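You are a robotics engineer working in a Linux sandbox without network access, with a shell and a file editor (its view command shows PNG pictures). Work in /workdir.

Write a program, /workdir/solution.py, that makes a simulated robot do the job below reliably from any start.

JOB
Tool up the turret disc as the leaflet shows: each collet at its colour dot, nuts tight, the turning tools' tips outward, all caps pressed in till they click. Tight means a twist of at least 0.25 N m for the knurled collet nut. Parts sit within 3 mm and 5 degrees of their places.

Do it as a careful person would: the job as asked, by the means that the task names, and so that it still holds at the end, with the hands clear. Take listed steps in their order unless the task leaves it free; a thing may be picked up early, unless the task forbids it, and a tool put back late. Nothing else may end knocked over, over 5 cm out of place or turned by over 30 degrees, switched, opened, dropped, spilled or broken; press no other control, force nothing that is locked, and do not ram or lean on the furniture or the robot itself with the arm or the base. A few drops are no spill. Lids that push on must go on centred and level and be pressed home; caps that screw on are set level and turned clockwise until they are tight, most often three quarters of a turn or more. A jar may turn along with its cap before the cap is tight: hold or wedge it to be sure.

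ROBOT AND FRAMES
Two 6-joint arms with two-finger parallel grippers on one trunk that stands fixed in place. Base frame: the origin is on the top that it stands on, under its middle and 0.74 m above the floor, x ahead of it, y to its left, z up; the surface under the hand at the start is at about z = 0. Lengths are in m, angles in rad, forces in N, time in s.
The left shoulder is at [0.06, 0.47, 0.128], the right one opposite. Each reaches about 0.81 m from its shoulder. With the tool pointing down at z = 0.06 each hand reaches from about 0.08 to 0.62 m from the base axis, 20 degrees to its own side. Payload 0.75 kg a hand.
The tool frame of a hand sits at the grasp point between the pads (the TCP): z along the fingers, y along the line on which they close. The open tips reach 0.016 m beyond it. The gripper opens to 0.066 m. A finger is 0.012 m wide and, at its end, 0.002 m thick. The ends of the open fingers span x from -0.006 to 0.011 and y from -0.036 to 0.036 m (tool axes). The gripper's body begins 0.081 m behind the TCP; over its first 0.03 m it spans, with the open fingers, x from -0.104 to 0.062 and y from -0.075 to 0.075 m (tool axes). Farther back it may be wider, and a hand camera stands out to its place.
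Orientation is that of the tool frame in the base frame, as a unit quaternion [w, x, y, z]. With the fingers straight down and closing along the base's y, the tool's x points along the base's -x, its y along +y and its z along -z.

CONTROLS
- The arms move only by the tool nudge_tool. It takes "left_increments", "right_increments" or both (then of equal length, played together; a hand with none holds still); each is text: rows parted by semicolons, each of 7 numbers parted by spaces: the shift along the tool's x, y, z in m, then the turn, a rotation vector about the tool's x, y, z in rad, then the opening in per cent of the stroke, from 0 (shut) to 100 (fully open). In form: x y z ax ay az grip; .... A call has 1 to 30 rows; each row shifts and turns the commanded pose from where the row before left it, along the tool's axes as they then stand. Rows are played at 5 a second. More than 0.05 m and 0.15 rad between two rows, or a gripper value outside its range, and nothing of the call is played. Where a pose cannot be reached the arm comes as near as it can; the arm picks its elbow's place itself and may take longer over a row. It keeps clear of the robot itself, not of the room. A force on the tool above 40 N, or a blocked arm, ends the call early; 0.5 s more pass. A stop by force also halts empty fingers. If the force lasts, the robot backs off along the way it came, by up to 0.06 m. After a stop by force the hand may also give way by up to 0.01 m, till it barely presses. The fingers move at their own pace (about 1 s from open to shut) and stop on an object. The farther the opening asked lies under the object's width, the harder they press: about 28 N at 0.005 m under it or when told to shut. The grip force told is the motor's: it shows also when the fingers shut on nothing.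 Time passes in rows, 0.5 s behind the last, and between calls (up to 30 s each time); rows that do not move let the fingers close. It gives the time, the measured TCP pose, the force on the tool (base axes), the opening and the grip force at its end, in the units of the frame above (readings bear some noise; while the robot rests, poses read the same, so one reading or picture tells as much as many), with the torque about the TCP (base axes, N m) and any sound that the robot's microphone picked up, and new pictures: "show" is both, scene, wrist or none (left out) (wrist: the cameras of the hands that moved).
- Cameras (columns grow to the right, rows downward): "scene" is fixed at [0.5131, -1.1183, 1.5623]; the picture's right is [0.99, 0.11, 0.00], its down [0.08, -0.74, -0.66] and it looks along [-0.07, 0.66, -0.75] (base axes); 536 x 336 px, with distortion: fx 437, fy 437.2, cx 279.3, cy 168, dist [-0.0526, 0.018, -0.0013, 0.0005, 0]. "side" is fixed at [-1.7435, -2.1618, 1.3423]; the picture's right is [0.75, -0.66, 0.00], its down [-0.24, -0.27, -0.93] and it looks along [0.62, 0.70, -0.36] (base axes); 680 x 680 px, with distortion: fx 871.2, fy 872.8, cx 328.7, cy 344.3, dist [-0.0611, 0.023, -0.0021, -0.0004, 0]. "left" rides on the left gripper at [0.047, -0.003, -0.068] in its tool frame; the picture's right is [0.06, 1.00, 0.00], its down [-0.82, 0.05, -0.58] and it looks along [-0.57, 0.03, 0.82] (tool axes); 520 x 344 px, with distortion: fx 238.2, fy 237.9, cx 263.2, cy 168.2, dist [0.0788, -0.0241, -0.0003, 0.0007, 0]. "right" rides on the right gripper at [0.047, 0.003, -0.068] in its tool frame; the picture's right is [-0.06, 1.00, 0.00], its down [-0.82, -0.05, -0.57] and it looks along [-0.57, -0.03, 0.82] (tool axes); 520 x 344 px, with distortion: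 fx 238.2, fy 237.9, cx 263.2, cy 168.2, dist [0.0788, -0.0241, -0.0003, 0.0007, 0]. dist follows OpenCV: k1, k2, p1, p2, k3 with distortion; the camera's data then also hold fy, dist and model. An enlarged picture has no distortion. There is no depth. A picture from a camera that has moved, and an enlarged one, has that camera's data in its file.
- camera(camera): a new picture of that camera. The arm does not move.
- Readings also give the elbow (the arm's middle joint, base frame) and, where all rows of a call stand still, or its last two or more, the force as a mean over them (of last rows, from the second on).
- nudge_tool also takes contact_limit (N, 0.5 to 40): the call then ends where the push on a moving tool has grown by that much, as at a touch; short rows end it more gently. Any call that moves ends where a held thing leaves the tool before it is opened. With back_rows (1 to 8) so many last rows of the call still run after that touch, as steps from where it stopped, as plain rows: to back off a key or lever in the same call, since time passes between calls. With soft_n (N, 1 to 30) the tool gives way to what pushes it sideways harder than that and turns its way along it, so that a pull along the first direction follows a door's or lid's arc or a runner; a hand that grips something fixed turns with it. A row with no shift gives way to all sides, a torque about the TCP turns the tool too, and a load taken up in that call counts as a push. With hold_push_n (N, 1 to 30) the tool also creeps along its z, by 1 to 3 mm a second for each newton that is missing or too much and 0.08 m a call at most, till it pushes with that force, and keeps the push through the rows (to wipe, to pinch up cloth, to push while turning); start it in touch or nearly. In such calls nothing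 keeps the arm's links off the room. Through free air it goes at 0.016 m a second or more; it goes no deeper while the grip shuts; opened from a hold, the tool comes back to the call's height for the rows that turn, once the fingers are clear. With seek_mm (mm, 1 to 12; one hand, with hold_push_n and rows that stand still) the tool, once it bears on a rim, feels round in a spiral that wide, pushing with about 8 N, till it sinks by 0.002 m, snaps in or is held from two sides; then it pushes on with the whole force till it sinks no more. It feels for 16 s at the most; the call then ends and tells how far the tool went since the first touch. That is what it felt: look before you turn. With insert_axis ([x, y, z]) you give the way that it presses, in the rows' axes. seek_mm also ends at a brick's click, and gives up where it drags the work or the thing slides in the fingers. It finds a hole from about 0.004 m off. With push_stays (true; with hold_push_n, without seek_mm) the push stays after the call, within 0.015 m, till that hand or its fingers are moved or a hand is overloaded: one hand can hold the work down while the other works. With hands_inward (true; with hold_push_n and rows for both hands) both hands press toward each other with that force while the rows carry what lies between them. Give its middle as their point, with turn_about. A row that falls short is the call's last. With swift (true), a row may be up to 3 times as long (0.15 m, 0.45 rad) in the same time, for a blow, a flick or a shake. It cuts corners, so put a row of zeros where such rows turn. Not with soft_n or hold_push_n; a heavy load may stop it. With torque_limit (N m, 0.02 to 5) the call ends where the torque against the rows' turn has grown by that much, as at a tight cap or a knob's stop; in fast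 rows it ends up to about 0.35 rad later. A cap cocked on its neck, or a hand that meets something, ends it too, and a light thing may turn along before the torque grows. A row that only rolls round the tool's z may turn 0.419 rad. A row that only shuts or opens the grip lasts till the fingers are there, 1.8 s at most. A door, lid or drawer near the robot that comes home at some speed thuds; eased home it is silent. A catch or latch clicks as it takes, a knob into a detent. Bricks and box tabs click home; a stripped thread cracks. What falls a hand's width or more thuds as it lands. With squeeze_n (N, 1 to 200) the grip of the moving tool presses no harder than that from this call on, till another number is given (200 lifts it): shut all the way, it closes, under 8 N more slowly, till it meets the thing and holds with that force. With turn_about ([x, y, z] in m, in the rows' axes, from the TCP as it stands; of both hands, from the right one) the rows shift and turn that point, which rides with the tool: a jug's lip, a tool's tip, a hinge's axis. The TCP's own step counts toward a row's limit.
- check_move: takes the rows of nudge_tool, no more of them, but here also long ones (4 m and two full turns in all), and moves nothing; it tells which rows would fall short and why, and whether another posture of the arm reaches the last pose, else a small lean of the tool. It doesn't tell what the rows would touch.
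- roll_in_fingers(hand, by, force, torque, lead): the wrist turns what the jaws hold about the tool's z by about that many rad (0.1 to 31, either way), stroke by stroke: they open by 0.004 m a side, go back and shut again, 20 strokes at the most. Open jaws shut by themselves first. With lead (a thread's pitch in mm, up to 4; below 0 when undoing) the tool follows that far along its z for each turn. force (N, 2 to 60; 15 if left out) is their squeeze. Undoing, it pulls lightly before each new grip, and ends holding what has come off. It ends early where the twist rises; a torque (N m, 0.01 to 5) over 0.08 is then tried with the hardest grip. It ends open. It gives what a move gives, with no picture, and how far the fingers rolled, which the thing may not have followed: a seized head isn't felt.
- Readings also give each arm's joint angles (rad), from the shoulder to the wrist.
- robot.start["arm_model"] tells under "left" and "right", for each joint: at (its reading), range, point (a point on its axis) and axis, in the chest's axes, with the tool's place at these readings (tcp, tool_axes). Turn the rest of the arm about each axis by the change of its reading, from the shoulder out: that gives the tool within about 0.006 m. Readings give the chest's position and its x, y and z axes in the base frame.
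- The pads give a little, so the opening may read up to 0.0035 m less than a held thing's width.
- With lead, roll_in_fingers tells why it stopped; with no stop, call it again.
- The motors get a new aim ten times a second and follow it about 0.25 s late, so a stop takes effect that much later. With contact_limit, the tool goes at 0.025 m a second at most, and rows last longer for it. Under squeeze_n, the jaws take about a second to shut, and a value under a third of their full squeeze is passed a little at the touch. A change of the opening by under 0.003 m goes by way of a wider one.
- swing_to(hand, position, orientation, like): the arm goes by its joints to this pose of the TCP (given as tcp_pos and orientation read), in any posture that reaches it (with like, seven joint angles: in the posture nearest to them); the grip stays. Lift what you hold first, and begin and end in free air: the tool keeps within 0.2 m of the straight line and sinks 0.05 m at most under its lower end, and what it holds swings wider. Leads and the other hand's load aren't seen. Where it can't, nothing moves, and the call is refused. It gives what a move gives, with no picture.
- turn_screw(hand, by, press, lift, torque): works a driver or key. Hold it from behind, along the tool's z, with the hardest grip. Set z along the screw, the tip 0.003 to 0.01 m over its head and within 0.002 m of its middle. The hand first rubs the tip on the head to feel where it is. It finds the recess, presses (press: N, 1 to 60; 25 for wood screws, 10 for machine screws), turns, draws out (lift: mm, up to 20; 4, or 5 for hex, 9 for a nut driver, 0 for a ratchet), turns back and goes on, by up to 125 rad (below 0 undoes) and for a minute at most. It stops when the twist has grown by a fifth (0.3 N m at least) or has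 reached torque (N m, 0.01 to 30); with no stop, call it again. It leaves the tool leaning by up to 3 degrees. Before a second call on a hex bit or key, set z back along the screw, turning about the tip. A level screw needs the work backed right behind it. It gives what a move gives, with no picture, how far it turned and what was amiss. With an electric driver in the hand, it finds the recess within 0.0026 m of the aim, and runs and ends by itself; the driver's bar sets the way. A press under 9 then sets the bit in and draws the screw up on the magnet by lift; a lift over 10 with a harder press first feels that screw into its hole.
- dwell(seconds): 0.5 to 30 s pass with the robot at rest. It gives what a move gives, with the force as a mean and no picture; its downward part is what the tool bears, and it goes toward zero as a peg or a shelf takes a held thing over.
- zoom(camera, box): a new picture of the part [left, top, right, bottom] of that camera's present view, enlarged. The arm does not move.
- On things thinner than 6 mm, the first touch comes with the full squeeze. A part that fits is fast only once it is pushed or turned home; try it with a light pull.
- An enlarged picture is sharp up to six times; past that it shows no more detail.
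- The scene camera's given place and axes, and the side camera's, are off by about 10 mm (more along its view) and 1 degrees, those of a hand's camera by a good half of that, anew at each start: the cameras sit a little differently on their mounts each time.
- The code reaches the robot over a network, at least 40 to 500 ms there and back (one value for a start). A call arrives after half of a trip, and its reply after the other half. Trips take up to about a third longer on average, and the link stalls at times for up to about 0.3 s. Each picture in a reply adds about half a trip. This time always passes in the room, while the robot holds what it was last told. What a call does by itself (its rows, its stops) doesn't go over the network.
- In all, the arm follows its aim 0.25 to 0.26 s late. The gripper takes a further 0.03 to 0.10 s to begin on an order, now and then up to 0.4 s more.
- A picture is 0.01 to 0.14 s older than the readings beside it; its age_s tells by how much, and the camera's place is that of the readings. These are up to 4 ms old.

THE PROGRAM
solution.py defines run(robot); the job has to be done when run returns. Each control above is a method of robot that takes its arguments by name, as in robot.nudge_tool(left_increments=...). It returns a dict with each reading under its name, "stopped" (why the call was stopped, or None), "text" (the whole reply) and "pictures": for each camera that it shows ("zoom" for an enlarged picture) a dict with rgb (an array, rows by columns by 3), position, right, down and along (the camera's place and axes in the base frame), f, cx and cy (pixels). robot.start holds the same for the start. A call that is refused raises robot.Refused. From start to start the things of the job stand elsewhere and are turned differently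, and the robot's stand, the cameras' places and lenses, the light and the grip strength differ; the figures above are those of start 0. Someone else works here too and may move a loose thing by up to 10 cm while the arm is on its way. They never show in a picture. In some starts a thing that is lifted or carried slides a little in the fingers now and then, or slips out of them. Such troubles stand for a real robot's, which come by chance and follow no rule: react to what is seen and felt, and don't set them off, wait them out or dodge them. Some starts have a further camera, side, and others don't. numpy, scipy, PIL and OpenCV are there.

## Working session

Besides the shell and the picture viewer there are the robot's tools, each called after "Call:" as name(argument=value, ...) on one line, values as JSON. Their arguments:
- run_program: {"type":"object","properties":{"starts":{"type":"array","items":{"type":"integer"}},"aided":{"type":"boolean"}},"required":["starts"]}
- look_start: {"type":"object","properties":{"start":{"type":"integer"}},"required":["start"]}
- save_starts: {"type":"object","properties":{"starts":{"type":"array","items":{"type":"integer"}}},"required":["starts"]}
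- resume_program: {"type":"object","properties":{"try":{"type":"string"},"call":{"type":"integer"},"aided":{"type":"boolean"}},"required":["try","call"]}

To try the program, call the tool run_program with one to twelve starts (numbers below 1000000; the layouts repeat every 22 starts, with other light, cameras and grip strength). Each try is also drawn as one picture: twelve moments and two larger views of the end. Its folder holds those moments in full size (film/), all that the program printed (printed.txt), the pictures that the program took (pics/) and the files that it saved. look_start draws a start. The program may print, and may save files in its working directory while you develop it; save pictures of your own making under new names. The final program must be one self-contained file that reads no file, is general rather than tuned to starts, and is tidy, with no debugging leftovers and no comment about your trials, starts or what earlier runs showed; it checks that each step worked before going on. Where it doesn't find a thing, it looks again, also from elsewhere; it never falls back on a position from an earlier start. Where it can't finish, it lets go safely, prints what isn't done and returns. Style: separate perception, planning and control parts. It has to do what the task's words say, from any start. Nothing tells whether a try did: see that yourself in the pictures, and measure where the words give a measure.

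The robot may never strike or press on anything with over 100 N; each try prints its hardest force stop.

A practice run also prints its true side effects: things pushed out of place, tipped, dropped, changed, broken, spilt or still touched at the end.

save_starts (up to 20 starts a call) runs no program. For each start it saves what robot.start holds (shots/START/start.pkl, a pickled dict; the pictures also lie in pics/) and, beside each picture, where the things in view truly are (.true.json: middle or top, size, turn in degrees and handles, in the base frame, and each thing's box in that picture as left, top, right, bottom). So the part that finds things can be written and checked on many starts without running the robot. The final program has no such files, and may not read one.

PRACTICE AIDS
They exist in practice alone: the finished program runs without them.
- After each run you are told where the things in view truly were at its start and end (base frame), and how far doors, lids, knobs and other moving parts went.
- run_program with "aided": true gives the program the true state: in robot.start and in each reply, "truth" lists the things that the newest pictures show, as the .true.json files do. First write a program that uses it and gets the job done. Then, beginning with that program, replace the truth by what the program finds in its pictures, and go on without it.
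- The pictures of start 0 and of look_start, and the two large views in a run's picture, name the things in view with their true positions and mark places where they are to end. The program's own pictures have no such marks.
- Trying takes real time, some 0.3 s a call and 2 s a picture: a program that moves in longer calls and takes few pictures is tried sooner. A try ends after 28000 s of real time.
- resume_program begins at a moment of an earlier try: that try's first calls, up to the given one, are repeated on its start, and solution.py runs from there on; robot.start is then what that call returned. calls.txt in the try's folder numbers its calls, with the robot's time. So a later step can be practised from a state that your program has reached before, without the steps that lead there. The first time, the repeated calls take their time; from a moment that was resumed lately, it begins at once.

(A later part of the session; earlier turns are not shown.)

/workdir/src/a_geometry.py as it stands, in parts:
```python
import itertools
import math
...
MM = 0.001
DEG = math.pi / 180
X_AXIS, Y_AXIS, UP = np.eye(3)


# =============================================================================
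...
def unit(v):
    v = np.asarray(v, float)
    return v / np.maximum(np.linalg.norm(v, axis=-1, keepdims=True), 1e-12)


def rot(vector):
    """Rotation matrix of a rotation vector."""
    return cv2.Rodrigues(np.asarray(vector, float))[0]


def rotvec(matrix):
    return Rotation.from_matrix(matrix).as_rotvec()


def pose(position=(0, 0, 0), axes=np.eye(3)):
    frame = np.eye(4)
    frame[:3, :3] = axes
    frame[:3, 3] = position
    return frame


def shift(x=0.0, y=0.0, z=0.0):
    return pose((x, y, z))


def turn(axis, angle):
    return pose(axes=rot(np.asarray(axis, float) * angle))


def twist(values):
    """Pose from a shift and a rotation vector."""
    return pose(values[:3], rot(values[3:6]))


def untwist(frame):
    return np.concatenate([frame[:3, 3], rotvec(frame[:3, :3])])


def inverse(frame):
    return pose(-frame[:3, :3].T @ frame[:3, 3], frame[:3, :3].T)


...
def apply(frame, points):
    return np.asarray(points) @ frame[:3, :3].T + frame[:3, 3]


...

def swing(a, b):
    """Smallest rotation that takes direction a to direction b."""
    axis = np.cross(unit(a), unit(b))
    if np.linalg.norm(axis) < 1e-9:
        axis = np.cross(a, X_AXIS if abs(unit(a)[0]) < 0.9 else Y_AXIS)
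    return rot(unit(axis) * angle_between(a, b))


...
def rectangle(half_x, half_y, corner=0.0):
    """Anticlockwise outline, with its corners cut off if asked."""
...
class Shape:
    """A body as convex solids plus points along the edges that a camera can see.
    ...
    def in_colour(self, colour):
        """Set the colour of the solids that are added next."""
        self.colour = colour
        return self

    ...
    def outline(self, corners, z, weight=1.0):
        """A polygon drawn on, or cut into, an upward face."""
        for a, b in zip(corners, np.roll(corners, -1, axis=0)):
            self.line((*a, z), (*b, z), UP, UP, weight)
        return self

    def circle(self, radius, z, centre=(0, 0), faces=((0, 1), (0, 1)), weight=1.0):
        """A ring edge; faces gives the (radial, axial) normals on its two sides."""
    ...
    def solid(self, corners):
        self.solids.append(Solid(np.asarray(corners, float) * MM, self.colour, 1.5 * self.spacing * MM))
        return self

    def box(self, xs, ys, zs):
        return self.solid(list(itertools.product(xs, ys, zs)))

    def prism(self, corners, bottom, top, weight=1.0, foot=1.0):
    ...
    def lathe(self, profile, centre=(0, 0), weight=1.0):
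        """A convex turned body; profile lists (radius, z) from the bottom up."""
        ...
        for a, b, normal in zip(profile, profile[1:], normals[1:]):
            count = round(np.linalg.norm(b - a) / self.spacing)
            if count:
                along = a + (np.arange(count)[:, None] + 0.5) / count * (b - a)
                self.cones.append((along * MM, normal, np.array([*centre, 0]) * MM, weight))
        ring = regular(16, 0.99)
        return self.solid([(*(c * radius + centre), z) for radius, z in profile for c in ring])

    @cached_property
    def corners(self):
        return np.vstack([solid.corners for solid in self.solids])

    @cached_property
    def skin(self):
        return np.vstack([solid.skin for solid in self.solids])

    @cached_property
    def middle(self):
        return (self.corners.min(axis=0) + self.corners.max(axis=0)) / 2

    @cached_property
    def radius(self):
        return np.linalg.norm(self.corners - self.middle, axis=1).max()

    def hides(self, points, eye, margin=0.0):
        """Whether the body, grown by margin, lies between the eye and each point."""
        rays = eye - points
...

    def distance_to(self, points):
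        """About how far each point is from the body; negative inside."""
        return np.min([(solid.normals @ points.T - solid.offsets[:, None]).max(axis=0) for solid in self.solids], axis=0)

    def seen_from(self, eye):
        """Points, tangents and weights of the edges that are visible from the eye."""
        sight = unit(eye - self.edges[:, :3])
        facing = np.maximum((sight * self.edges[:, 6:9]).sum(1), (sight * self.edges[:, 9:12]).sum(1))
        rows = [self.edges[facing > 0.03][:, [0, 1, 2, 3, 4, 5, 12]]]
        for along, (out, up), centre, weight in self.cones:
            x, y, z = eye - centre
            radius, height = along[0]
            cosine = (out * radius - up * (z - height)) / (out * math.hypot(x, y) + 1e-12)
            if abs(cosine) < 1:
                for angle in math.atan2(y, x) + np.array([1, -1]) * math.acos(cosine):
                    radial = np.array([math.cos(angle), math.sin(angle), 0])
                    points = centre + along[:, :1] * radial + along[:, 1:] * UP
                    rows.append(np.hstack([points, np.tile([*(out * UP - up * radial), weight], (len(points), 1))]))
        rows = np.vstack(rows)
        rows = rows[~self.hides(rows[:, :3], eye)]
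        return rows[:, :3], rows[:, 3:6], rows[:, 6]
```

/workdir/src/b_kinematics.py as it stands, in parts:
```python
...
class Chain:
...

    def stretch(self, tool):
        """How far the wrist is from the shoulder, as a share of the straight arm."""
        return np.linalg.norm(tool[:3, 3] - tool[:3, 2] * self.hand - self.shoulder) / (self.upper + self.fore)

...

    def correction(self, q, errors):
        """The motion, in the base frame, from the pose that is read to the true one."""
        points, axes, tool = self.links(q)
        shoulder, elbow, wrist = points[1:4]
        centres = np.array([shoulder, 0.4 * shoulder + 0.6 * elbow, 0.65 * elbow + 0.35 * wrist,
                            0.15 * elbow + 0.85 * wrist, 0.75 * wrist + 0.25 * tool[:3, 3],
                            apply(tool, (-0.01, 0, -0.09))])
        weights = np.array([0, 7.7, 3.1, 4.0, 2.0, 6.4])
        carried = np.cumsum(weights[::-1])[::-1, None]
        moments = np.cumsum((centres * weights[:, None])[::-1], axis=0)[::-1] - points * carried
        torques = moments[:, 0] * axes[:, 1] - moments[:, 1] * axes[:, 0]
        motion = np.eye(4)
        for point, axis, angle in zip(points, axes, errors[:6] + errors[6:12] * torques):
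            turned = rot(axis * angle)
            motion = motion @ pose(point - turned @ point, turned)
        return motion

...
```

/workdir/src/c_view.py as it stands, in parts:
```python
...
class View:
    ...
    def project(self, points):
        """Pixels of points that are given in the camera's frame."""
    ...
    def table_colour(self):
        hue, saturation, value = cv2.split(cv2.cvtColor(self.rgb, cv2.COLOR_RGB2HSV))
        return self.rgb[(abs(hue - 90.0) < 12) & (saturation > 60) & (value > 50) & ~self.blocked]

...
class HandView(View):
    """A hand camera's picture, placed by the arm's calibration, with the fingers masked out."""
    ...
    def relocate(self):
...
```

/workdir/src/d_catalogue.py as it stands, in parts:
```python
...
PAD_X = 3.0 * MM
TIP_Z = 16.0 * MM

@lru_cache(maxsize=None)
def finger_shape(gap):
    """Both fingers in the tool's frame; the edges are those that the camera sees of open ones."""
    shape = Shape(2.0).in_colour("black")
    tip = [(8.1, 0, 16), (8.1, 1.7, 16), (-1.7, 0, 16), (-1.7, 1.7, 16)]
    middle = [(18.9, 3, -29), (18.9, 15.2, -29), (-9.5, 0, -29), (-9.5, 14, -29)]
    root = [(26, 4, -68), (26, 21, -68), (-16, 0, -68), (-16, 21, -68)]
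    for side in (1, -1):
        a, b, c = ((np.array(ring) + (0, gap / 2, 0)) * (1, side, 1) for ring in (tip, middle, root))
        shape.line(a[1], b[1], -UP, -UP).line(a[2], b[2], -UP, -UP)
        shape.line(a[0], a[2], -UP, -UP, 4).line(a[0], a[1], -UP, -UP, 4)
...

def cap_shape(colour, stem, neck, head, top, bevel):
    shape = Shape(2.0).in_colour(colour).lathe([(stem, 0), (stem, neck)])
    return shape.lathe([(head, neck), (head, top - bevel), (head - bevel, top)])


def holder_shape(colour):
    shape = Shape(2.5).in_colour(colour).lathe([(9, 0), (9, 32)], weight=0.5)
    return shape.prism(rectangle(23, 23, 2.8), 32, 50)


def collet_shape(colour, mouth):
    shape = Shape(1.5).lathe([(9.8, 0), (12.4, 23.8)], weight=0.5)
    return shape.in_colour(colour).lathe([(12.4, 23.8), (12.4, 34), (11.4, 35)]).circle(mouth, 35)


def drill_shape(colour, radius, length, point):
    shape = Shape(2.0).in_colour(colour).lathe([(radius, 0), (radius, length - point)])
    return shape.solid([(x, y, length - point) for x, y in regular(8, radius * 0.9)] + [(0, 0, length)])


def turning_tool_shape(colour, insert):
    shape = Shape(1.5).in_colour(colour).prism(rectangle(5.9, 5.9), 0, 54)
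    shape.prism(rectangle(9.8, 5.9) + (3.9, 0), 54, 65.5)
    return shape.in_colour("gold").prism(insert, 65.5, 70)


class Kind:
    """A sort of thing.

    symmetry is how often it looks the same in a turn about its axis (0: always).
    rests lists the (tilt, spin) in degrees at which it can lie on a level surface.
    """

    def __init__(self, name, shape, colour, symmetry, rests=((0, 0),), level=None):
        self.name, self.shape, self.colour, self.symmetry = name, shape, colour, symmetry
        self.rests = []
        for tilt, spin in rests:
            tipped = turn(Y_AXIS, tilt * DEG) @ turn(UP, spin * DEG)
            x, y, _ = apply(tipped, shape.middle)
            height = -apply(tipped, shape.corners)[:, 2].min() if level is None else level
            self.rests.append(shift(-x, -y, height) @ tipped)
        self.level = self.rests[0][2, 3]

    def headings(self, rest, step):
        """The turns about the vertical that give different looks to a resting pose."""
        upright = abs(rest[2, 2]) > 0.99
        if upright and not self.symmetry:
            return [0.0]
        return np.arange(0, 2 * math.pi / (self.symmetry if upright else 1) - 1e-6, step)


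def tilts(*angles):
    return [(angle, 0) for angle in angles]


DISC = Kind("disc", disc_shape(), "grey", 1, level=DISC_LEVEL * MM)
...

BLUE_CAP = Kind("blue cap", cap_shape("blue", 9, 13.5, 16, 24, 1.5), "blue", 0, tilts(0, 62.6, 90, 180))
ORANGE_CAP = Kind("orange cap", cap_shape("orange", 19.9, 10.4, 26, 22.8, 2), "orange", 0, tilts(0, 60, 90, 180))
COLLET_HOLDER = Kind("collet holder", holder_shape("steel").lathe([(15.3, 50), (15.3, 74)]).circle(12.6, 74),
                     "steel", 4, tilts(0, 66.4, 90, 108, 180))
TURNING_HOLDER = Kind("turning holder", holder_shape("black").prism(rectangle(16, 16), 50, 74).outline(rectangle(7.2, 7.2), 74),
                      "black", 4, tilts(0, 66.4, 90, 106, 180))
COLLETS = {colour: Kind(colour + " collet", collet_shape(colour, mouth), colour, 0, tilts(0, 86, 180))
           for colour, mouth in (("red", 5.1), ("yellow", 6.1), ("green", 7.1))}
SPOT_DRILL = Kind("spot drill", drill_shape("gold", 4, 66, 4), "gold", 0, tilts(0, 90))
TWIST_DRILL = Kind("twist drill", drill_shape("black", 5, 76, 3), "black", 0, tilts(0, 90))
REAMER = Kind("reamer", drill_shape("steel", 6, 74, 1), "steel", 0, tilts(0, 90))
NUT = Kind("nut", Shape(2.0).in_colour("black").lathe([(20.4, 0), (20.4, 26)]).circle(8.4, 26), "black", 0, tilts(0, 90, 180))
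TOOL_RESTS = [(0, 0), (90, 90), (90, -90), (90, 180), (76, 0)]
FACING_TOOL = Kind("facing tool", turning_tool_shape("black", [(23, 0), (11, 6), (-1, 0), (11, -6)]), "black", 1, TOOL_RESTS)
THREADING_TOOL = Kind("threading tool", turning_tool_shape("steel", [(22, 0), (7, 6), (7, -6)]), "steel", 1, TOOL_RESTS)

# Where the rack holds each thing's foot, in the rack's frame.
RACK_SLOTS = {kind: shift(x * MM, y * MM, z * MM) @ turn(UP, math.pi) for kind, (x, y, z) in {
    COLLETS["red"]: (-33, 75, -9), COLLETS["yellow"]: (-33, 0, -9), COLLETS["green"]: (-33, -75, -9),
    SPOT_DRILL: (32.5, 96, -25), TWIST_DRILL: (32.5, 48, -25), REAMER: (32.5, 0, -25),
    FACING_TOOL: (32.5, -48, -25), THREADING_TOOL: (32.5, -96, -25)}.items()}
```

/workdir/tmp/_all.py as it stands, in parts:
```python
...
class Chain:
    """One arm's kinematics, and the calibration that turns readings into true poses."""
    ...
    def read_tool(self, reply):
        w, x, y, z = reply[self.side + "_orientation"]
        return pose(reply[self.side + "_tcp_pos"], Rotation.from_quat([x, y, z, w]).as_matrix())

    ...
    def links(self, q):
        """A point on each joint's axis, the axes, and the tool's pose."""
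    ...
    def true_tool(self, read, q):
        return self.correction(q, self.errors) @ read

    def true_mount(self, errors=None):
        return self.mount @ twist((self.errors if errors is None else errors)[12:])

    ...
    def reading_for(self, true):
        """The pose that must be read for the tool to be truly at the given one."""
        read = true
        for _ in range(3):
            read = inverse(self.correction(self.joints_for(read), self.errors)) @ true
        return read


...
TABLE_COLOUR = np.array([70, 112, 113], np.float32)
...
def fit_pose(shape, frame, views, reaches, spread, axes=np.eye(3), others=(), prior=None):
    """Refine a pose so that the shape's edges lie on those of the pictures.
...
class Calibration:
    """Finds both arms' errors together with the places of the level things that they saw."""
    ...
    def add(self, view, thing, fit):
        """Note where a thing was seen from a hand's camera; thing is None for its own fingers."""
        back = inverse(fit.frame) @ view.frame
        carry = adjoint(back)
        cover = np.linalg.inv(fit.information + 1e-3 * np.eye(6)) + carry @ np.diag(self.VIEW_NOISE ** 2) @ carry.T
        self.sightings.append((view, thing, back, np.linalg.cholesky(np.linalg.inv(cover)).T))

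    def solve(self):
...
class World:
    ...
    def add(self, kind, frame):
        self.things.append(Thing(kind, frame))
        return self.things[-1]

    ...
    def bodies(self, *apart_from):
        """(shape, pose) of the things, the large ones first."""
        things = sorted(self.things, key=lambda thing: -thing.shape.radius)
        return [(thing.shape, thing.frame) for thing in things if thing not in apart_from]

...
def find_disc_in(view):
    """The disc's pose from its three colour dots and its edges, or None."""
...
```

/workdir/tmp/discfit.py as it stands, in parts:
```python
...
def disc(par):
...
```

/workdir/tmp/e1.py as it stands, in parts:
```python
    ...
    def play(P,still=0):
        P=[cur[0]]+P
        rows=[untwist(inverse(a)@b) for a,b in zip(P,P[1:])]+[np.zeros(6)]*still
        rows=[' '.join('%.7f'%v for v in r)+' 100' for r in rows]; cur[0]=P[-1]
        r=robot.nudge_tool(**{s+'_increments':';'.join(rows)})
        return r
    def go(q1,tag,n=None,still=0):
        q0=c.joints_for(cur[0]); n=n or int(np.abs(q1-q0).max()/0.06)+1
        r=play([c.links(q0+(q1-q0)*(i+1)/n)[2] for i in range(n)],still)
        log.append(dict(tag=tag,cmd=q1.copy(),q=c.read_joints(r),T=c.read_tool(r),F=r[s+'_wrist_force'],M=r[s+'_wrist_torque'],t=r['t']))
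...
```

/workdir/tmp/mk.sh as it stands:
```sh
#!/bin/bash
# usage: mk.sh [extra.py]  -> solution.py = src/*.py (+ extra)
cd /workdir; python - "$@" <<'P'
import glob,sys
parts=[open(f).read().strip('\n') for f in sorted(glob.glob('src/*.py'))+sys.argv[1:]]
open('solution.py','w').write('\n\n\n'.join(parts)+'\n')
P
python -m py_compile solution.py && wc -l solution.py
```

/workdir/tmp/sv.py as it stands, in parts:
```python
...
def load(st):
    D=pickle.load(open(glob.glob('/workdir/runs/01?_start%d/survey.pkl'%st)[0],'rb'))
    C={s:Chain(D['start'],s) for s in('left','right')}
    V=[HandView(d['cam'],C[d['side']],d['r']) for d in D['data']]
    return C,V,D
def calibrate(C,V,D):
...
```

```bash
cd /workdir && python - <<'E'
s=open('/workdir/src/b_kinematics.py').read()
a=s.index('    def stretch('); b=s.index('    def correction(')
s=s[:a]+'''    def stretch(self, tools):
        """How far the wrist is from the shoulder, as a share of the straight arm."""
        wrists = tools[..., :3, 3] - tools[..., :3, 2] * self.hand - self.shoulder
        return np.linalg.norm(wrists, axis=-1) / (self.upper + self.fore)

    def joints_for(self, tools):
        """Joint angles for one or many poses, elbow up and wrist unflipped; the nearest if out of reach."""
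        x, y, z = np.moveaxis(tools[..., :3, 3] - tools[..., :3, 2] * self.hand - self.shoulder, -1, 0)
        span = np.clip(self.stretch(tools), 0.02, 1 - 1e-6) * (self.upper + self.fore)
        slope = np.arctan2(np.hypot(x, y), z)
        upper = slope - np.arccos((span ** 2 + self.upper ** 2 - self.fore ** 2) / (2 * span * self.upper))
        fore = slope + np.arccos((span ** 2 + self.fore ** 2 - self.upper ** 2) / (2 * span * self.fore))
        yaw = np.arctan2(y, x)
        across = np.stack([-np.sin(yaw), np.cos(yaw), 0 * yaw], axis=-1)
        along = np.stack([np.cos(yaw) * np.sin(fore), np.sin(yaw) * np.sin(fore), np.cos(fore)], axis=-1)
        wrist = np.stack([np.cross(across, along), across, along], axis=-2) @ tools[..., :3, :3]
        return np.stack([yaw, upper - self.crank, fore - upper + self.crank,
                         np.arctan2(wrist[..., 1, 2], wrist[..., 0, 2]), np.arccos(np.clip(wrist[..., 2, 2], -1, 1)),
                         np.arctan2(wrist[..., 2, 1], -wrist[..., 2, 0])], axis=-1)

    def strain(self, tools):
        """How awkward each pose is for the arm; infinite where it should not go."""
        q, stretch = self.joints_for(tools), self.stretch(tools)
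        inside = ((q > self.limits[:, 0] + 0.12) & (q < self.limits[:, 1] - 0.12)).all(axis=-1)
        possible = inside & (stretch < 0.98) & (q[..., 4] > 14 * DEG) & (np.abs(q[..., 0]) < 2.2)
        cost = (ramp(stretch, 0.91, 0.98) * 2 + ramp(q[..., 4], 40 * DEG, 14 * DEG) * 2
                + ramp(np.abs(q[..., 3]), 0.8, 2.9) * 2 + ramp(np.abs(q[..., 5]), 0.5, 2.9) * 0.6)
        return np.where(possible, cost, np.inf)

'''+s[b:]
open('/workdir/src/b_kinematics.py','w').write(s)
s=open('/workdir/src/a_geometry.py').read()
s=s.replace('''def swing(a, b):''','''def ramp(value, start, end):
    """0 up to start, then growing with the square to 1 at end."""
    return np.maximum((value - start) / (end - start), 0) ** 2


def blend(a, b, share):
    """The pose that lies a share of the way along the straight line from a to b."""
    return a @ twist(untwist(inverse(a) @ b) * share)


def swing(a, b):''')
s=s.replace('''X_AXIS, Y_AXIS, UP = np.eye(3)
''','''X_AXIS, Y_AXIS, UP = np.eye(3)
POINTING_DOWN = np.diag([-1.0, 1, -1, 1])
''')
open('/workdir/src/a_geometry.py','w').write(s)
E
cat > tmp/t9.py <<'E'
exec(open('/workdir/tmp/sv.py').read())
C,V,D=load(110); W,cal=calibrate(C,V,D)
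W.things=W.things[:3]
X,Y=np.meshgrid(np.arange(-0.02,0.70,0.02),np.arange(-0.44,0.80,0.02),indexing='ij'); P=np.stack([X,Y,0*X+0.025],-1).reshape(-1,3)
ok=np.ones(len(P),bool)
for sh,f in W.bodies(): ok&=sh.distance_to(apply(inverse(f),P))>0.015
P=P[ok]; imp=np.where((P[:,1]<-0.05)&(P[:,0]>0.55),0.2,1)
def vp(c,r,az,pitch,roll,h):
    az*=DEG; T=turn(UP,az)@shift(r,0,h)@turn(Y_AXIS,-pitch*DEG)@turn(UP,roll*DEG)@POINTING_DOWN
    return shift(*c.shoulder[:2])@T
cands=[]
for s,c in C.items():
    v=[v for v in V if v.chain is c][0]; sg=1 if s=='right' else -1
    blk=cv2.dilate(v.blocked.astype(np.uint8),np.ones((25,25)))>0
    for r in(0.15,0.22,0.3,0.38,0.45):
      for az in range(-70,95,15):
        for pitch in(-25,-10,5):
          for roll in(-90,-45,0,45,90):
            T=vp(c,r,sg*az,pitch,roll,0.31)
            if not c.strain(T)<1.0 or np.hypot(*T[:2,3])<0.24 or T[1,3]*sg>-0.03: continue
            F=T@c.mount; q=apply(inverse(F),P); px=v.project(q); u,w=np.rint(np.clip(px,-1e3,1e3)).astype(int).T
            vis=(q[:,2]>0.05)&(u>14)&(w>14)&(u<506)&(w<330)&~blk[w.clip(0,343),u.clip(0,519)]
            for sh,f in W.bodies(): vis&=~sh.hides(apply(inverse(f),P),apply(inverse(f),F[:3,3]))
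            d=np.linalg.norm(q,axis=1); cands.append(((s,r,sg*az,pitch,roll),vis*(0.36/d)**3.5))
print(len(cands)); M=np.array([c[1] for c in cands]); util=lambda t:((1-np.exp(-t/0.9))*imp).sum(-1)
ch=[]
for k in range(16): ch.append(int(util(M[ch].sum(0)+M).argmax()))
for it in range(3):
    for k in range(16): ch[k]=int(util(M[ch].sum(0)-M[ch[k]]+M).argmax())
tot=M[ch].sum(0); print(np.percentile(tot[imp==1],[0,1,5,25,50])); print(sorted(cands[i][0] for i in ch)); print(P[(tot<0.6)&(imp==1)][:,:2].round(2).tolist()[:40])
E
python tmp/t9.py
```

```text
840
[0.    0.552 0.903 1.579 2.005]
[('left', 0.15, -80, -10, 0), ('left', 0.15, -80, -10, 45), ('left', 0.15, 40, -10, 0), ('left', 0.15, 55, -10, 0), ('left', 0.3, -50, -10, 0), ('left', 0.3, 40, 5, 45), ('left', 0.38, 25, 5, -90), ('left', 0.45, -20, 5, -45), ('left', 0.45, 10, 5, -90), ('left', 0.45, 25, 5, -90), ('right', 0.15, 35, -10, 45), ('right', 0.15, 80, -10, 0), ('right', 0.3, 65, -10, 0), ('right', 0.38, 5, 5, 90), ('right', 0.45, 20, 5, 90), ('right', 0.45, 35, 5, 90)]
[[-0.02, -0.24], [-0.02, -0.22], [-0.02, -0.2], [-0.02, -0.18], [-0.02, -0.14], [-0.02, 0.38], [-0.02, 0.54], [-0.02, 0.56], [-0.02, 0.58], [-0.02, 0.6], [0.0, 0.54], [0.0, 0.56], [0.0, 0.58], [0.02, 0.4], [0.02, 0.54], [0.02, 0.56], [0.04, 0.56], [0.12, 0.78], [0.6, 0.78], [0.62, 0.78], [0.66, 0.44], [0.68, 0.18], [0.68, 0.2], [0.68, 0.24], [0.68, 0.44], [0.68, 0.46], [0.68, 0.62]]
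```

```bash
cd /workdir && python - <<'E'
s=open('/workdir/src/a_geometry.py').read()
a=s.index('    def distance_to('); b=s.index('    def seen_from(')
s=s[:a]+'''    @cached_property
    def planes(self):
        """All solids' planes, padded to the same number for each."""
        most = max(len(solid.offsets) for solid in self.solids)
        return np.array([np.resize(np.column_stack([solid.normals, solid.offsets]), (most, 4)) for solid in self.solids])

    def distance_to(self, points):
        """About how far each point is from the body; negative inside."""
        return (self.planes[..., :3] @ points.T - self.planes[..., 3:]).max(axis=1).min(axis=0)

'''+s[b:]
s=s.replace('''    @cached_property
    def middle(self):
        return (self.corners.min(axis=0) + self.corners.max(axis=0)) / 2
''','''    @cached_property
    def bounds(self):
        return np.array([self.corners.min(axis=0), self.corners.max(axis=0)])

    @cached_property
    def middle(self):
        return self.bounds.mean(axis=0)
''')
open('/workdir/src/a_geometry.py','w').write(s)
s=open('/workdir/src/d_catalogue.py').read()
s=s.replace('''def cap_shape(''','''@lru_cache(maxsize=None)
def hand_shape(gap):
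    """The whole hand, its body a little larger than it is."""
    shape = Shape(5.0).box((-26, 33), (-79, 79), (-109, -66)).box((20, 66), (-22, 22), (-100, -61))
    shape.box((-119, -50), (-31, 31), (-146, -84)).box((-60, 39), (-39, 39), (-235, -95))
    shape.solids += finger_shape(gap).solids
    return shape


def cap_shape(''')
s=s.replace('''    rests lists the (tilt, spin) in degrees at which it can lie on a level surface.
    """

    def __init__(self, name, shape, colour, symmetry, rests=((0, 0),), level=None):
        self.name, self.shape, self.colour, self.symmetry = name, shape, colour, symmetry
''','''    rests lists the (tilt, spin) in degrees at which it can lie on a level surface.
    """

    def __init__(self, name, shape, colour, symmetry, rests=((0, 0),), bands=(), level=None):
        self.name, self.shape, self.colour, self.symmetry, self.bands = name, shape, colour, symmetry, bands
''')
s=s.replace('''class Kind:''','''class Band:
    """A stretch of a part's axis that the fingers can take: round, or flat on `sides` sides."""

    def __init__(self, bottom, top, width, sides=0, out=0.0):
        self.bottom, self.top, self.width, self.sides, self.out = bottom, top, width, sides, out


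class Kind:''')
s=s.replace('''    def headings(self''','''    def twins(self, frame):
        """The poses that look the same as the given one."""
        count = self.symmetry or 24
        return np.array([frame @ turn(UP, 2 * math.pi * k / count) for k in range(count)])

    def headings(self''')
a=s.index('BLUE_CAP = Kind'); b=s.index('# Where the rack holds')
s=s[:a]+'''BLUE_CAP = Kind("blue cap", cap_shape("blue", 9, 13.5, 16, 24, 1.5), "blue", 0,
                tilts(0, 62.6, 90, 180), [Band(13.5, 22.5, 32)])
ORANGE_CAP = Kind("orange cap", cap_shape("orange", 19.9, 10.4, 26, 22.8, 2), "orange", 0,
                  tilts(0, 60, 90, 180), [Band(10.4, 21, 52)])
COLLET_HOLDER = Kind("collet holder", holder_shape("steel").lathe([(15.3, 50), (15.3, 74)]).circle(12.6, 74), "steel", 4,
                     tilts(0, 66.4, 90, 108, 180), [Band(32, 50, 46, 4), Band(50, 73, 30.6)])
TURNING_HOLDER = Kind("turning holder", holder_shape("black").prism(rectangle(16, 16), 50, 74).outline(rectangle(7.2, 7.2), 74),
                      "black", 4, tilts(0, 66.4, 90, 106, 180), [Band(32, 50, 46, 4), Band(50, 74, 32, 4)])
COLLETS = {colour: Kind(colour + " collet", collet_shape(colour, mouth), colour, 0, tilts(0, 86, 180), [Band(22, 34, 24.8)])
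           for colour, mouth in (("red", 5.1), ("yellow", 6.1), ("green", 7.1))}
SPOT_DRILL = Kind("spot drill", drill_shape("gold", 4, 66, 4), "gold", 0, tilts(0, 90), [Band(0, 62, 8)])
TWIST_DRILL = Kind("twist drill", drill_shape("black", 5, 76, 3), "black", 0, tilts(0, 90), [Band(0, 73, 10)])
REAMER = Kind("reamer", drill_shape("steel", 6, 74, 1), "steel", 0, tilts(0, 90), [Band(0, 73, 12)])
NUT = Kind("nut", nut_shape(), "black", 0, tilts(0, 90, 180), [Band(0, 25, 41.5)])
TOOL_RESTS = [(0, 0), (90, 90), (90, -90), (90, 180), (76, 0)]
TOOL_BANDS = [Band(0, 65, 11.8, 4)]
FACING_TOOL = Kind("facing tool", turning_tool_shape("black", [(23, 0), (11, 6), (-1, 0), (11, -6)]), "black", 1,
                   TOOL_RESTS, TOOL_BANDS)
THREADING_TOOL = Kind("threading tool", turning_tool_shape("steel", [(22, 0), (7, 6), (7, -6)]), "steel", 1,
                      TOOL_RESTS, TOOL_BANDS)

'''+s[b:]
s=s.replace('''def turning_tool_shape(''','''def nut_shape():
    shape = Shape(2.0).in_colour("black").lathe([(20.4, 0), (20.4, 26)])
    return shape.circle(8.4, 26).circle(16, 0, faces=((0, -1), (0, -1)))


def turning_tool_shape(''')
s=s.replace('''    def __init__(self, bottom, top, width, sides=0, out=0.0):
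        self.bottom, self.top, self.width, self.sides, self.out = bottom, top, width, sides, out''','''    def __init__(self, bottom, top, width, sides=0):
        self.bottom, self.top, self.width, self.sides = bottom, top, width, sides''')
open('/workdir/src/d_catalogue.py','w').write(s)
E
cat > src/k_clearance.py <<'E'
# =============================================================================
# Planning: clearance and paths
# =============================================================================

ROOMY = 0.03


class Obstacles:
    """The table and the given (shape, pose) bodies."""

    def __init__(self, bodies, table=True):
        self.table = table
        self.bodies = [(shape, inverse(frame), apply(frame, shape.skin)) for shape, frame in bodies]
        self.centres = np.array([apply(frame, shape.middle) for shape, frame in bodies]).reshape(-1, 3)
        self.radii = np.array([shape.radius for shape, _ in bodies])

    def clearance(self, shape, frame):
        """The smallest gap between a shape and the obstacles, counted up to ROOMY."""
        corners, back = apply(frame, shape.corners), inverse(frame)
        gap = min(ROOMY, corners[:, 2].min()) if self.table else ROOMY
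        bounds = shape.distance_to(apply(back, self.centres)) - self.radii
        for i in np.argsort(bounds):
            if bounds[i] > gap or gap < -ROOMY / 10:
                break
            other, into, skin = self.bodies[i]
            local = apply(back, skin)
            local = local[((local > shape.bounds[0] - gap) & (local < shape.bounds[1] + gap)).all(axis=1)]
            gap = min(gap, other.distance_to(apply(into, corners)).min(), shape.distance_to(local).min(initial=gap))
        return gap

    def clearance_along(self, moving, tools):
        """The smallest gap over some tool poses; moving lists (shape, pose in the tool)."""
        gap = ROOMY
        for tool in tools:
            for shape, frame in moving:
                gap = min(gap, self.clearance(shape, tool @ frame))
            if gap < 0:
                break
        return gap


def line(start, end, step=0.012):
    count = int(np.linalg.norm(end[:3, 3] - start[:3, 3]) / step) + 2
    return [blend(start, end, share) for share in np.linspace(0, 1, count)]


def arc(chain, start, end, step=0.06):
    """Tool poses on the way that the joints take from one pose to another."""
    a, b = chain.joints_for(start), chain.joints_for(end)
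    count = int((np.abs(b - a) * (1, 1, 0.8, 0.5, 0.5, 0.3)).max() / step) + 2
    return [chain.links(q)[2] for q in np.linspace(a, b, count)]


def raised(chain, tool, height):
    """The pose lifted, and drawn in toward the shoulder as far as the arm's length needs."""
    tool = shift(z=height) @ tool
    inward = unit((chain.shoulder - tool[:3, 3]) * (1, 1, 0))
    for _ in range(20):
        if chain.stretch(tool) > 0.97:
            tool = shift(*inward * 0.01) @ tool
    return tool


def plan_path(chain, obstacles, moving, start, end):
    """Waypoints, joined by joint moves, that lead from start to end with room to spare; or None."""
    need = [min(0.018, 0.8 * obstacles.clearance_along(moving, [tool]) - MM) for tool in (start, end)]

    def is_clear(a, b):
        tools = arc(chain, a, b)
        for tool in tools[1:-1]:
            away = [np.linalg.norm(tool[:3, 3] - place[:3, 3]) for place in (start, end)]
            if obstacles.clearance_along(moving, [tool]) < min(0.018, *(np.array(need) + 0.1 * np.array(away))):
                return False
        return True

    if is_clear(start, end):
        return [end]
    top = max(start[2, 3], end[2, 3])
    for level in (top, top + 0.04, top + 0.09, top + 0.16):
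        a, b = (raised(chain, tool, level - tool[2, 3]) for tool in (start, end))
        upright = raised(chain, pose((a[:3, 3] + b[:3, 3]) / 2, POINTING_DOWN[:3, :3]), 0.05)
        for stops in ([a], [b], [a, b], [a, upright, b]):
            if all(is_clear(p, q) for p, q in zip([start] + stops, stops + [end])):
                return stops + [end]
    return None
E
cat > src/l_grasps.py <<'E'
# =============================================================================
# Planning: grasps
# =============================================================================

BACK_OFF = 0.07


class Grasps:
    """Ways to hold a part: the tool's poses in its frame, the widths taken and how poor each hold is."""

    def __init__(self, frames, widths, costs, shape=None):
        self.frames, self.widths, self.costs = np.array(frames), np.array(widths), np.array(costs)
        self.shape = shape
        self.alone = Obstacles([(shape, np.eye(4))] if shape else [], table=False)
        self.checked = {}

    def is_sound(self, i):
        """Whether the hand keeps clear of the rest of the part."""
        if i not in self.checked:
            self.checked[i] = self.alone.clearance(hand_shape(round(self.widths[i]) + 3), self.frames[i]) > 0.9 * MM
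        return self.checked[i]


def pitched(height, azimuth, pitch, bite):
    """The tool, pitched from a part's axis, with its fingertips `bite` beyond a point on that axis."""
    return (shift(z=height) @ turn(UP, azimuth) @ turn(Y_AXIS, pitch) @ POINTING_DOWN
            @ shift(-PAD_X, 0, bite - TIP_Z))


@lru_cache(maxsize=None)
def grasps_of(kind):
    frames, widths, costs = [], [], []
    for band in kind.bands:
        azimuths = np.arange(0, 360 / (kind.symmetry or 360), 360 / (band.sides or 24)) * DEG
        heights = np.linspace(band.bottom + 3, band.top - 1, min(10, int((band.top - band.bottom) / 2.5) + 1))
        for height, bite, pitch in itertools.product(heights, (3.5, 6, 10), np.arange(-130, 131, 10) * DEG):
            sine, cosine = abs(math.sin(pitch)) + 1e-6, math.cos(pitch)
            ahead, behind = min(bite / (abs(cosine) + 1e-6), 5.5 / sine), min(16, 6.5 / sine)
            below, above = (ahead, behind) if cosine > 0 else (behind, ahead)
            low, high = max(band.bottom, height - below), min(band.top, height + above)
            if high - low < 5:
                continue
            overhang = abs((low + high) / 2 - kind.shape.middle[2] / MM) * sine
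            cost = (2.5 * ramp(high - low, 13, 5) + 0.9 * (pitch / (45 * DEG)) ** 2 + 0.3 * (pitch * bite < 0)
                    + sine * ramp(bite, 9, 3) * (0.3 if band.sides else 1.2) + 0.01 * overhang)
            for azimuth in azimuths:
                frames.append(pitched(height * MM, azimuth, pitch, bite * MM))
                widths.append(band.width)
                costs.append(cost)
    return Grasps(frames, widths, costs, kind.shape)


def spread_for(width):
    """How far, in millimetres, to open the fingers round a part: amply, or just enough."""
    return [min(66, round(width) + more) for more in (16, 8)]


class Options:
    """How well one arm can use each grasp on a part that is, or is to be, at one of the given poses.

    rise is how far the part travels straight up from there, or down to there.
    """

    def __init__(self, chain, obstacles, grasps, frames, rise):
        self.obstacles, self.grasps, self.frames, self.rise = obstacles, grasps, frames, rise
        self.tools = frames[None] @ grasps.frames[:, None]
        ends = [self.tools, shift(z=rise) @ self.tools, self.tools @ shift(z=-BACK_OFF * 0.7)]
        joints = [chain.joints_for(tools) for tools in ends]
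        swings = np.max([np.abs(q - joints[0]).max(axis=-1) for q in joints], axis=0)
        lowest = (self.tools[..., 2, :3] @ hand_shape(40).corners.T).min(axis=-1) + self.tools[..., 2, 3]
        self.rough = np.max([chain.strain(tools) for tools in ends], axis=0) + ramp(swings, 0.45, 0.9)
        self.rough += 0.5 * (1 + self.tools[..., 2, 2])
        self.rough[(lowest < MM) | (swings > 0.9)] = np.inf
        self.bound = self.rough.min(axis=1)
        self.known = {}

    def best(self, i):
        """The (cost, part's pose, opening) of the best way to use grasp i."""
        if i not in self.known:
            result = (np.inf, None, None)
            for k in np.argsort(self.rough[i]) if self.grasps.is_sound(i) else ():
                if self.rough[i, k] >= result[0]:
                    break
                crowding, opening = self.crowding(self.tools[i, k], self.grasps.widths[i])
                result = min(result, (self.rough[i, k] + crowding, self.frames[k], opening), key=lambda r: r[0])
            self.known[i] = result
        return self.known[i]

    def crowding(self, tool, width):
        """The cost of the hand's nearness to other things, and the opening that makes it least."""
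        def gap(opening, tools):
            return self.obstacles.clearance_along([(hand_shape(opening), np.eye(4))], tools)

        least = gap(round(width), [tool])
        if least < 1.2 * MM:
            return np.inf, None
        least = min(least, gap(round(width), line(tool, shift(z=self.rise) @ tool, 0.02)[1:]) + 2 * MM)
        way_in = [tool @ shift(z=-back) for back in (0, 0.012, 0.028, 0.048, BACK_OFF)]
        costs = []
        for narrowness, opening in enumerate(spread_for(width)):
            room = min(least, gap(opening, way_in))
            costs.append((1.5 * ramp(room, 7 * MM, MM) + 0.6 * narrowness if room > 1.2 * MM else np.inf, opening))
            if room >= least:
                break
        return min(costs)


def best_grasp(grasps, stages, patience=250):
    """The (cost, number) of the grasp that serves all the stages best; the number is None if none does."""
    bounds = grasps.costs + sum(stage.bound for stage in stages)
    best = (np.inf, None)
    for count, i in enumerate(np.argsort(bounds)):
        if bounds[i] >= best[0] - 0.15 * count / 10 or (count > patience and best[1] is not None):
            break
        cost = grasps.costs[i]
        for stage in stages:
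            if cost < best[0]:
                cost += stage.best(i)[0]
        best = min(best, (cost, i), key=lambda entry: entry[0])
    return best
E
cat > src/p_arm.py <<'E'
# =============================================================================
# Control: one arm
# =============================================================================

class Trouble(Exception):
    """A step did not go as it should."""


class Link:
    """The robot, and its latest reply."""

    def __init__(self, robot):
        self.robot = robot
        self.reply = robot.start

    def call(self, control, **arguments):
        reply = getattr(self.robot, control)(**arguments)
        self.reply = {**self.reply, **reply}
        return reply


class Arm:
    # How far each joint trails its command before friction lets it move.
    PLAY = np.array([2.5, 12, 7, 5, 8, 7]) * 1e-3
    STROKE = 66.0

    def __init__(self, link, side):
        self.link, self.side = link, side
        self.chain = Chain(link.reply, side)
        self.lead = np.zeros(6)
        self.opening = self.STROKE
        self.held = None    # the thing in the fingers
        self.grip = None    # its pose in the tool's frame

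    @property
    def reading(self):
        return self.chain.read_tool(self.link.reply)

    @property
    def tool(self):
        """Where the tool truly is."""
        return self.chain.true_tool(self.reading, self.chain.joints_for(self.reading))

    @property
    def gap(self):
        return self.link.reply[self.side + "_finger_gap"] / MM

    @property
    def force(self):
        return np.array(self.link.reply[self.side + "_wrist_force"])

    def moving_bodies(self):
        hand = (hand_shape(round(self.gap)), np.eye(4))
        return [hand, (self.held.shape, self.grip)] if self.held else [hand]

    def send(self, steps, **options):
        """Play steps of the tool, each along its own axes; returns the last reply."""
        opening = min(100.0, 100 * self.opening / self.STROKE)
        rows = [" ".join(f"{value:.6f}" for value in (*step, opening)) for step in steps]
        for first in range(0, len(rows), 30):
            last = first + 30 >= len(rows)
            arguments = {**options, "show": options.get("show", "none") if last else "none"}
            reply = self.link.call("nudge_tool", **{self.side + "_increments": ";".join(rows[first:first + 30])}, **arguments)
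            if reply["stopped"]:
                break
        if self.held:
            self.held.frame = self.tool @ self.grip
        return reply

    def rest(self, rows=1, **options):
        return self.send([np.zeros(6)] * rows, **options)

    def set_opening(self, opening, **options):
        self.opening = opening
        return self.rest(**options)

    def move(self, waypoints, straight=False, speed=0.2, **options):
        """Go through true tool poses, by straight lines or by the joints, allowing for the joints' play."""
        chain = self.chain
        start = chain.joints_for(self.reading)
        before, joints, steps = start, start + self.lead, []
        first = joints
        for waypoint in waypoints:
            goal = chain.joints_for(chain.reading_for(waypoint))
            way = np.sign(goal - before) * (np.abs(goal - before) > 0.12 * self.PLAY)
            lead = joints - before
            lead = np.where(way != 0, way * np.maximum(way * lead, 0.65 * self.PLAY), lead)
            steps += self.steps_between(joints, goal + lead, straight, speed)
            if waypoint is not waypoints[-1]:
                steps.append(np.zeros(6))
            before, joints = goal, goal + lead
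        reply = self.send(steps, **options)
        moved = chain.joints_for(self.reading) - start
        self.lead = np.zeros(6) if reply["stopped"] else np.clip(self.lead + joints - first - moved, -self.PLAY, self.PLAY)
        return reply

    def steps_between(self, a, b, straight, speed):
        start, end = self.chain.links(a)[2], self.chain.links(b)[2]
        count = max(1, math.ceil(np.abs(b - a).max() / 0.16), math.ceil(np.linalg.norm((end - start)[:3, 3]) / speed * 5))
        while True:
            times = np.linspace(0, 1, count + 1)
            shares = times - 0.6 * np.sin(2 * math.pi * times) / (2 * math.pi)
            poses = [blend(start, end, share) if straight else self.chain.links(a + (b - a) * share)[2] for share in shares]
            steps = [untwist(inverse(p) @ q) for p, q in zip(poses, poses[1:])]
            if all(np.linalg.norm(step[:3]) < min(0.048, 0.3 * speed) and np.linalg.norm(step[3:]) < 0.145 for step in steps):
                return steps
            count += 1 + count // 10

    def settle(self, target, point=(0, 0, 0), across=0.5 * MM, along=1.0 * MM, tries=7):
        """Correct the tool's pose until a point that rides with it is in place; returns its remaining error."""
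        for attempt in range(tries + 1):
            tool = self.tool
            error = apply(target, point) - apply(tool, point)
            askew = np.linalg.norm(rotvec(target[:3, :3].T @ tool[:3, :3])) > 0.8 * DEG
            ease = 1 + 0.15 * attempt
            if attempt == tries or (math.hypot(*error[:2]) < across * ease and abs(error[2]) < along * ease and not askew):
                return error
            self.move([target if askew else shift(*error) @ tool], straight=True, speed=0.05)

    def view(self, reply=None):
        reply = reply or self.link.call("camera", camera=self.side)
        return HandView(reply["pictures"][self.side], self.chain, self.link.reply)
E
cat > src/i_survey.py <<'E'
class Survey:
    """Makes sense of the first pictures: calibrates the arms and finds the fixtures."""

    def __init__(self, world, chains):
        self.world, self.chains = world, chains
        self.calibration = Calibration(chains)
        self.disc = None
        self.used = set()

    def learn_camera(self, views):
        """Take a hand camera's colour cast from the table and its seat on the mount from the fingers."""
        chain = views[0].chain
        teal = np.vstack([view.table_colour() for view in views])
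        chain.camera_gains = TABLE_COLOUR / np.median(teal, axis=0).astype(np.float32)
        steady = copy.copy(views[0])
        steady.__dict__ = {name: value for name, value in vars(steady).items() if name not in vars(View)}
        steady.rgb = np.median([view.rgb for view in views], axis=0).astype(np.uint8)
        steady.blocked = np.zeros_like(steady.blocked)
        fingers, tool = finger_shape(round(steady.gap / MM, 1)), steady.frame @ inverse(chain.true_mount())
        fits = [fit_pose(fingers, tool @ shift(x, y, z), [steady], np.array([6, 4, 3, 2, 1, 0.6, 0.6]) * MM,
                         [6 * MM] * 3 + [0.5 * DEG] * 3, prior=tool)
                for x, y, z in np.vstack([np.zeros(3), np.eye(3), -np.eye(3)]) * (6 * MM, 6 * MM, 10 * MM)]
        fit = max(fits, key=lambda fit: fit.support)
        if fit.support > 0.5:
            self.calibration.add(steady, None, fit)
        chain.calibrated = True

    def update(self, views):
        self.calibration.solve()
        for view in views:
            view.relocate()

    def find_disc(self, views):
        """Add the views that show the disc's three dots; returns whether both arms have seen it."""
        self.update(views)
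        for view in views:
            fit = None if view in self.used else find_disc_in(view)
            if fit:
                self.disc = self.disc or self.world.add(DISC, fit.frame)
                self.calibration.add(view, self.disc, fit)
                self.used.add(view)
        self.update(views)
        return {view.chain for view in self.used} == set(self.chains)

    def refine(self, views):
        """Add the views that show only a part of the disc."""
        for view in views:
            if view not in self.used:
                fit = fit_pose(DISC.shape, self.disc.frame, [view], np.array([10, 7, 5, 3, 2]) * MM, [0.01] * 3 + [0.03] * 3)
                if fit.support > 0.45 and fit.seen > 120:
                    self.calibration.add(view, self.disc, fit)
                    self.used.add(view)
        self.update(views)
E
sed -i 's/^import itertools$/import copy\nimport itertools/' src/a_geometry.py
cat > tmp/e2.py <<'E'
import pickle
SURVEY={"left":[(0.3,-50,-10,0),(0.15,-80,-10,0),(0.16,-35,-10,0),(0.15,15,-10,0),(0.15,55,-10,0),(0.3,40,5,45),(0.42,28,5,-90),(0.45,10,5,-90),(0.45,-20,5,-45),(0.3,-10,-10,0)],
        "right":[(0.3,65,-10,0),(0.15,80,-10,0),(0.15,35,-10,45),(0.42,12,5,90),(0.45,35,5,90),(0.3,28,-10,0)]}
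def vp(c,r,az,pitch,roll,h=0.31):
    return shift(*c.shoulder[:2])@turn(UP,az*DEG)@shift(r,0,h)@turn(Y_AXIS,-pitch*DEG)@turn(UP,roll*DEG)@POINTING_DOWN
def aim(c,spot,dist,az,lean,roll,off=19):
    T=shift(*spot)@turn(UP,az)@turn(Y_AXIS,-lean*DEG)@turn(UP,roll*DEG)@turn(Y_AXIS,off*DEG)@POINTING_DOWN
    ray=rot(Y_AXIS*-off*DEG)@UP
    return T@shift(*(-ray*dist-c.mount[:3,3]))
def run(robot):
    link=Link(robot); arms={s:Arm(link,s) for s in('left','right')}; data=[]; views=[]
    world=World([a.chain for a in arms.values()]); sv=Survey(world,[a.chain for a in arms.values()])
    def shot(a,T):
        r=a.move([T],speed=0.25,show='wrist'); data.append(dict(side=a.side,cam=r['pictures'][a.side],r={k:x for k,x in r.items() if k!='pictures'})); views.append(a.view(r))
        if r['stopped'] or 'short' in r['text']: print('trouble',r['stopped'],T[:3,3])
    arms['right'].move([vp(arms['right'].chain,0.2,0,0,0)])
    for s,a in arms.items():
        for v in SURVEY[s]: shot(a,vp(a.chain,*v))
        sv.learn_camera([v for v in views if v.chain is a.chain])
    print(sv.find_disc(views))
    for s,a in arms.items():
        c=a.chain; spot=sv.disc.frame[:3,3]; d=spot-c.shoulder; az=math.atan2(d[1],d[0]); sg=1 if s=='right' else -1
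        for dist,daz,lean,roll in((0.3,0,25,0),(0.3,35,30,-70),(0.3,-35,30,70),(0.27,0,12,0),(0.3,0,45,0)):
            for extra in(0,5,10,15,20):
                T=aim(c,spot,dist,az+daz*DEG,lean+extra,roll)
                if c.strain(T)<3: shot(a,T); break
        a.move([vp(c,0.2,0,0,0)])
    sv.find_disc(views); sv.refine(views)
    print(sv.disc.frame[:3,3],len(sv.used),[np.round(a.chain.errors[:6]/DEG,1) for a in arms.values()])
    pickle.dump(dict(data=data,start=robot.start),open('survey.pkl','wb'))
    rng=np.random.default_rng(0); a=arms['left']; n=[0]; send=a.send
    def cs(*k,**o): n[0]+=1; return send(*k,**o)
    a.send=cs
    for i in range(8):
        T=vp(a.chain,rng.uniform(.25,.52),rng.uniform(-70,-35),rng.uniform(0,25),rng.uniform(-40,40),0.16)
        a.move([shift(z=.05)@T]); e0=(shift(z=.05)@T-a.tool)[:3,3]; a.move([T],straight=True,speed=.08); e1=(T-a.tool)[:3,3]; n[0]=0
        e=a.settle(T); print(np.round(e0/MM,1),np.round(e1/MM,1),n[0],np.round(e/MM,1),a.force)
    for o in(40,20,0,30): a.set_opening(o); print(o,a.gap,link.reply['left_finger_force'],link.reply['t'])
E
tmp/mk.sh tmp/e2.py
```

```text
1494 solution.py
```

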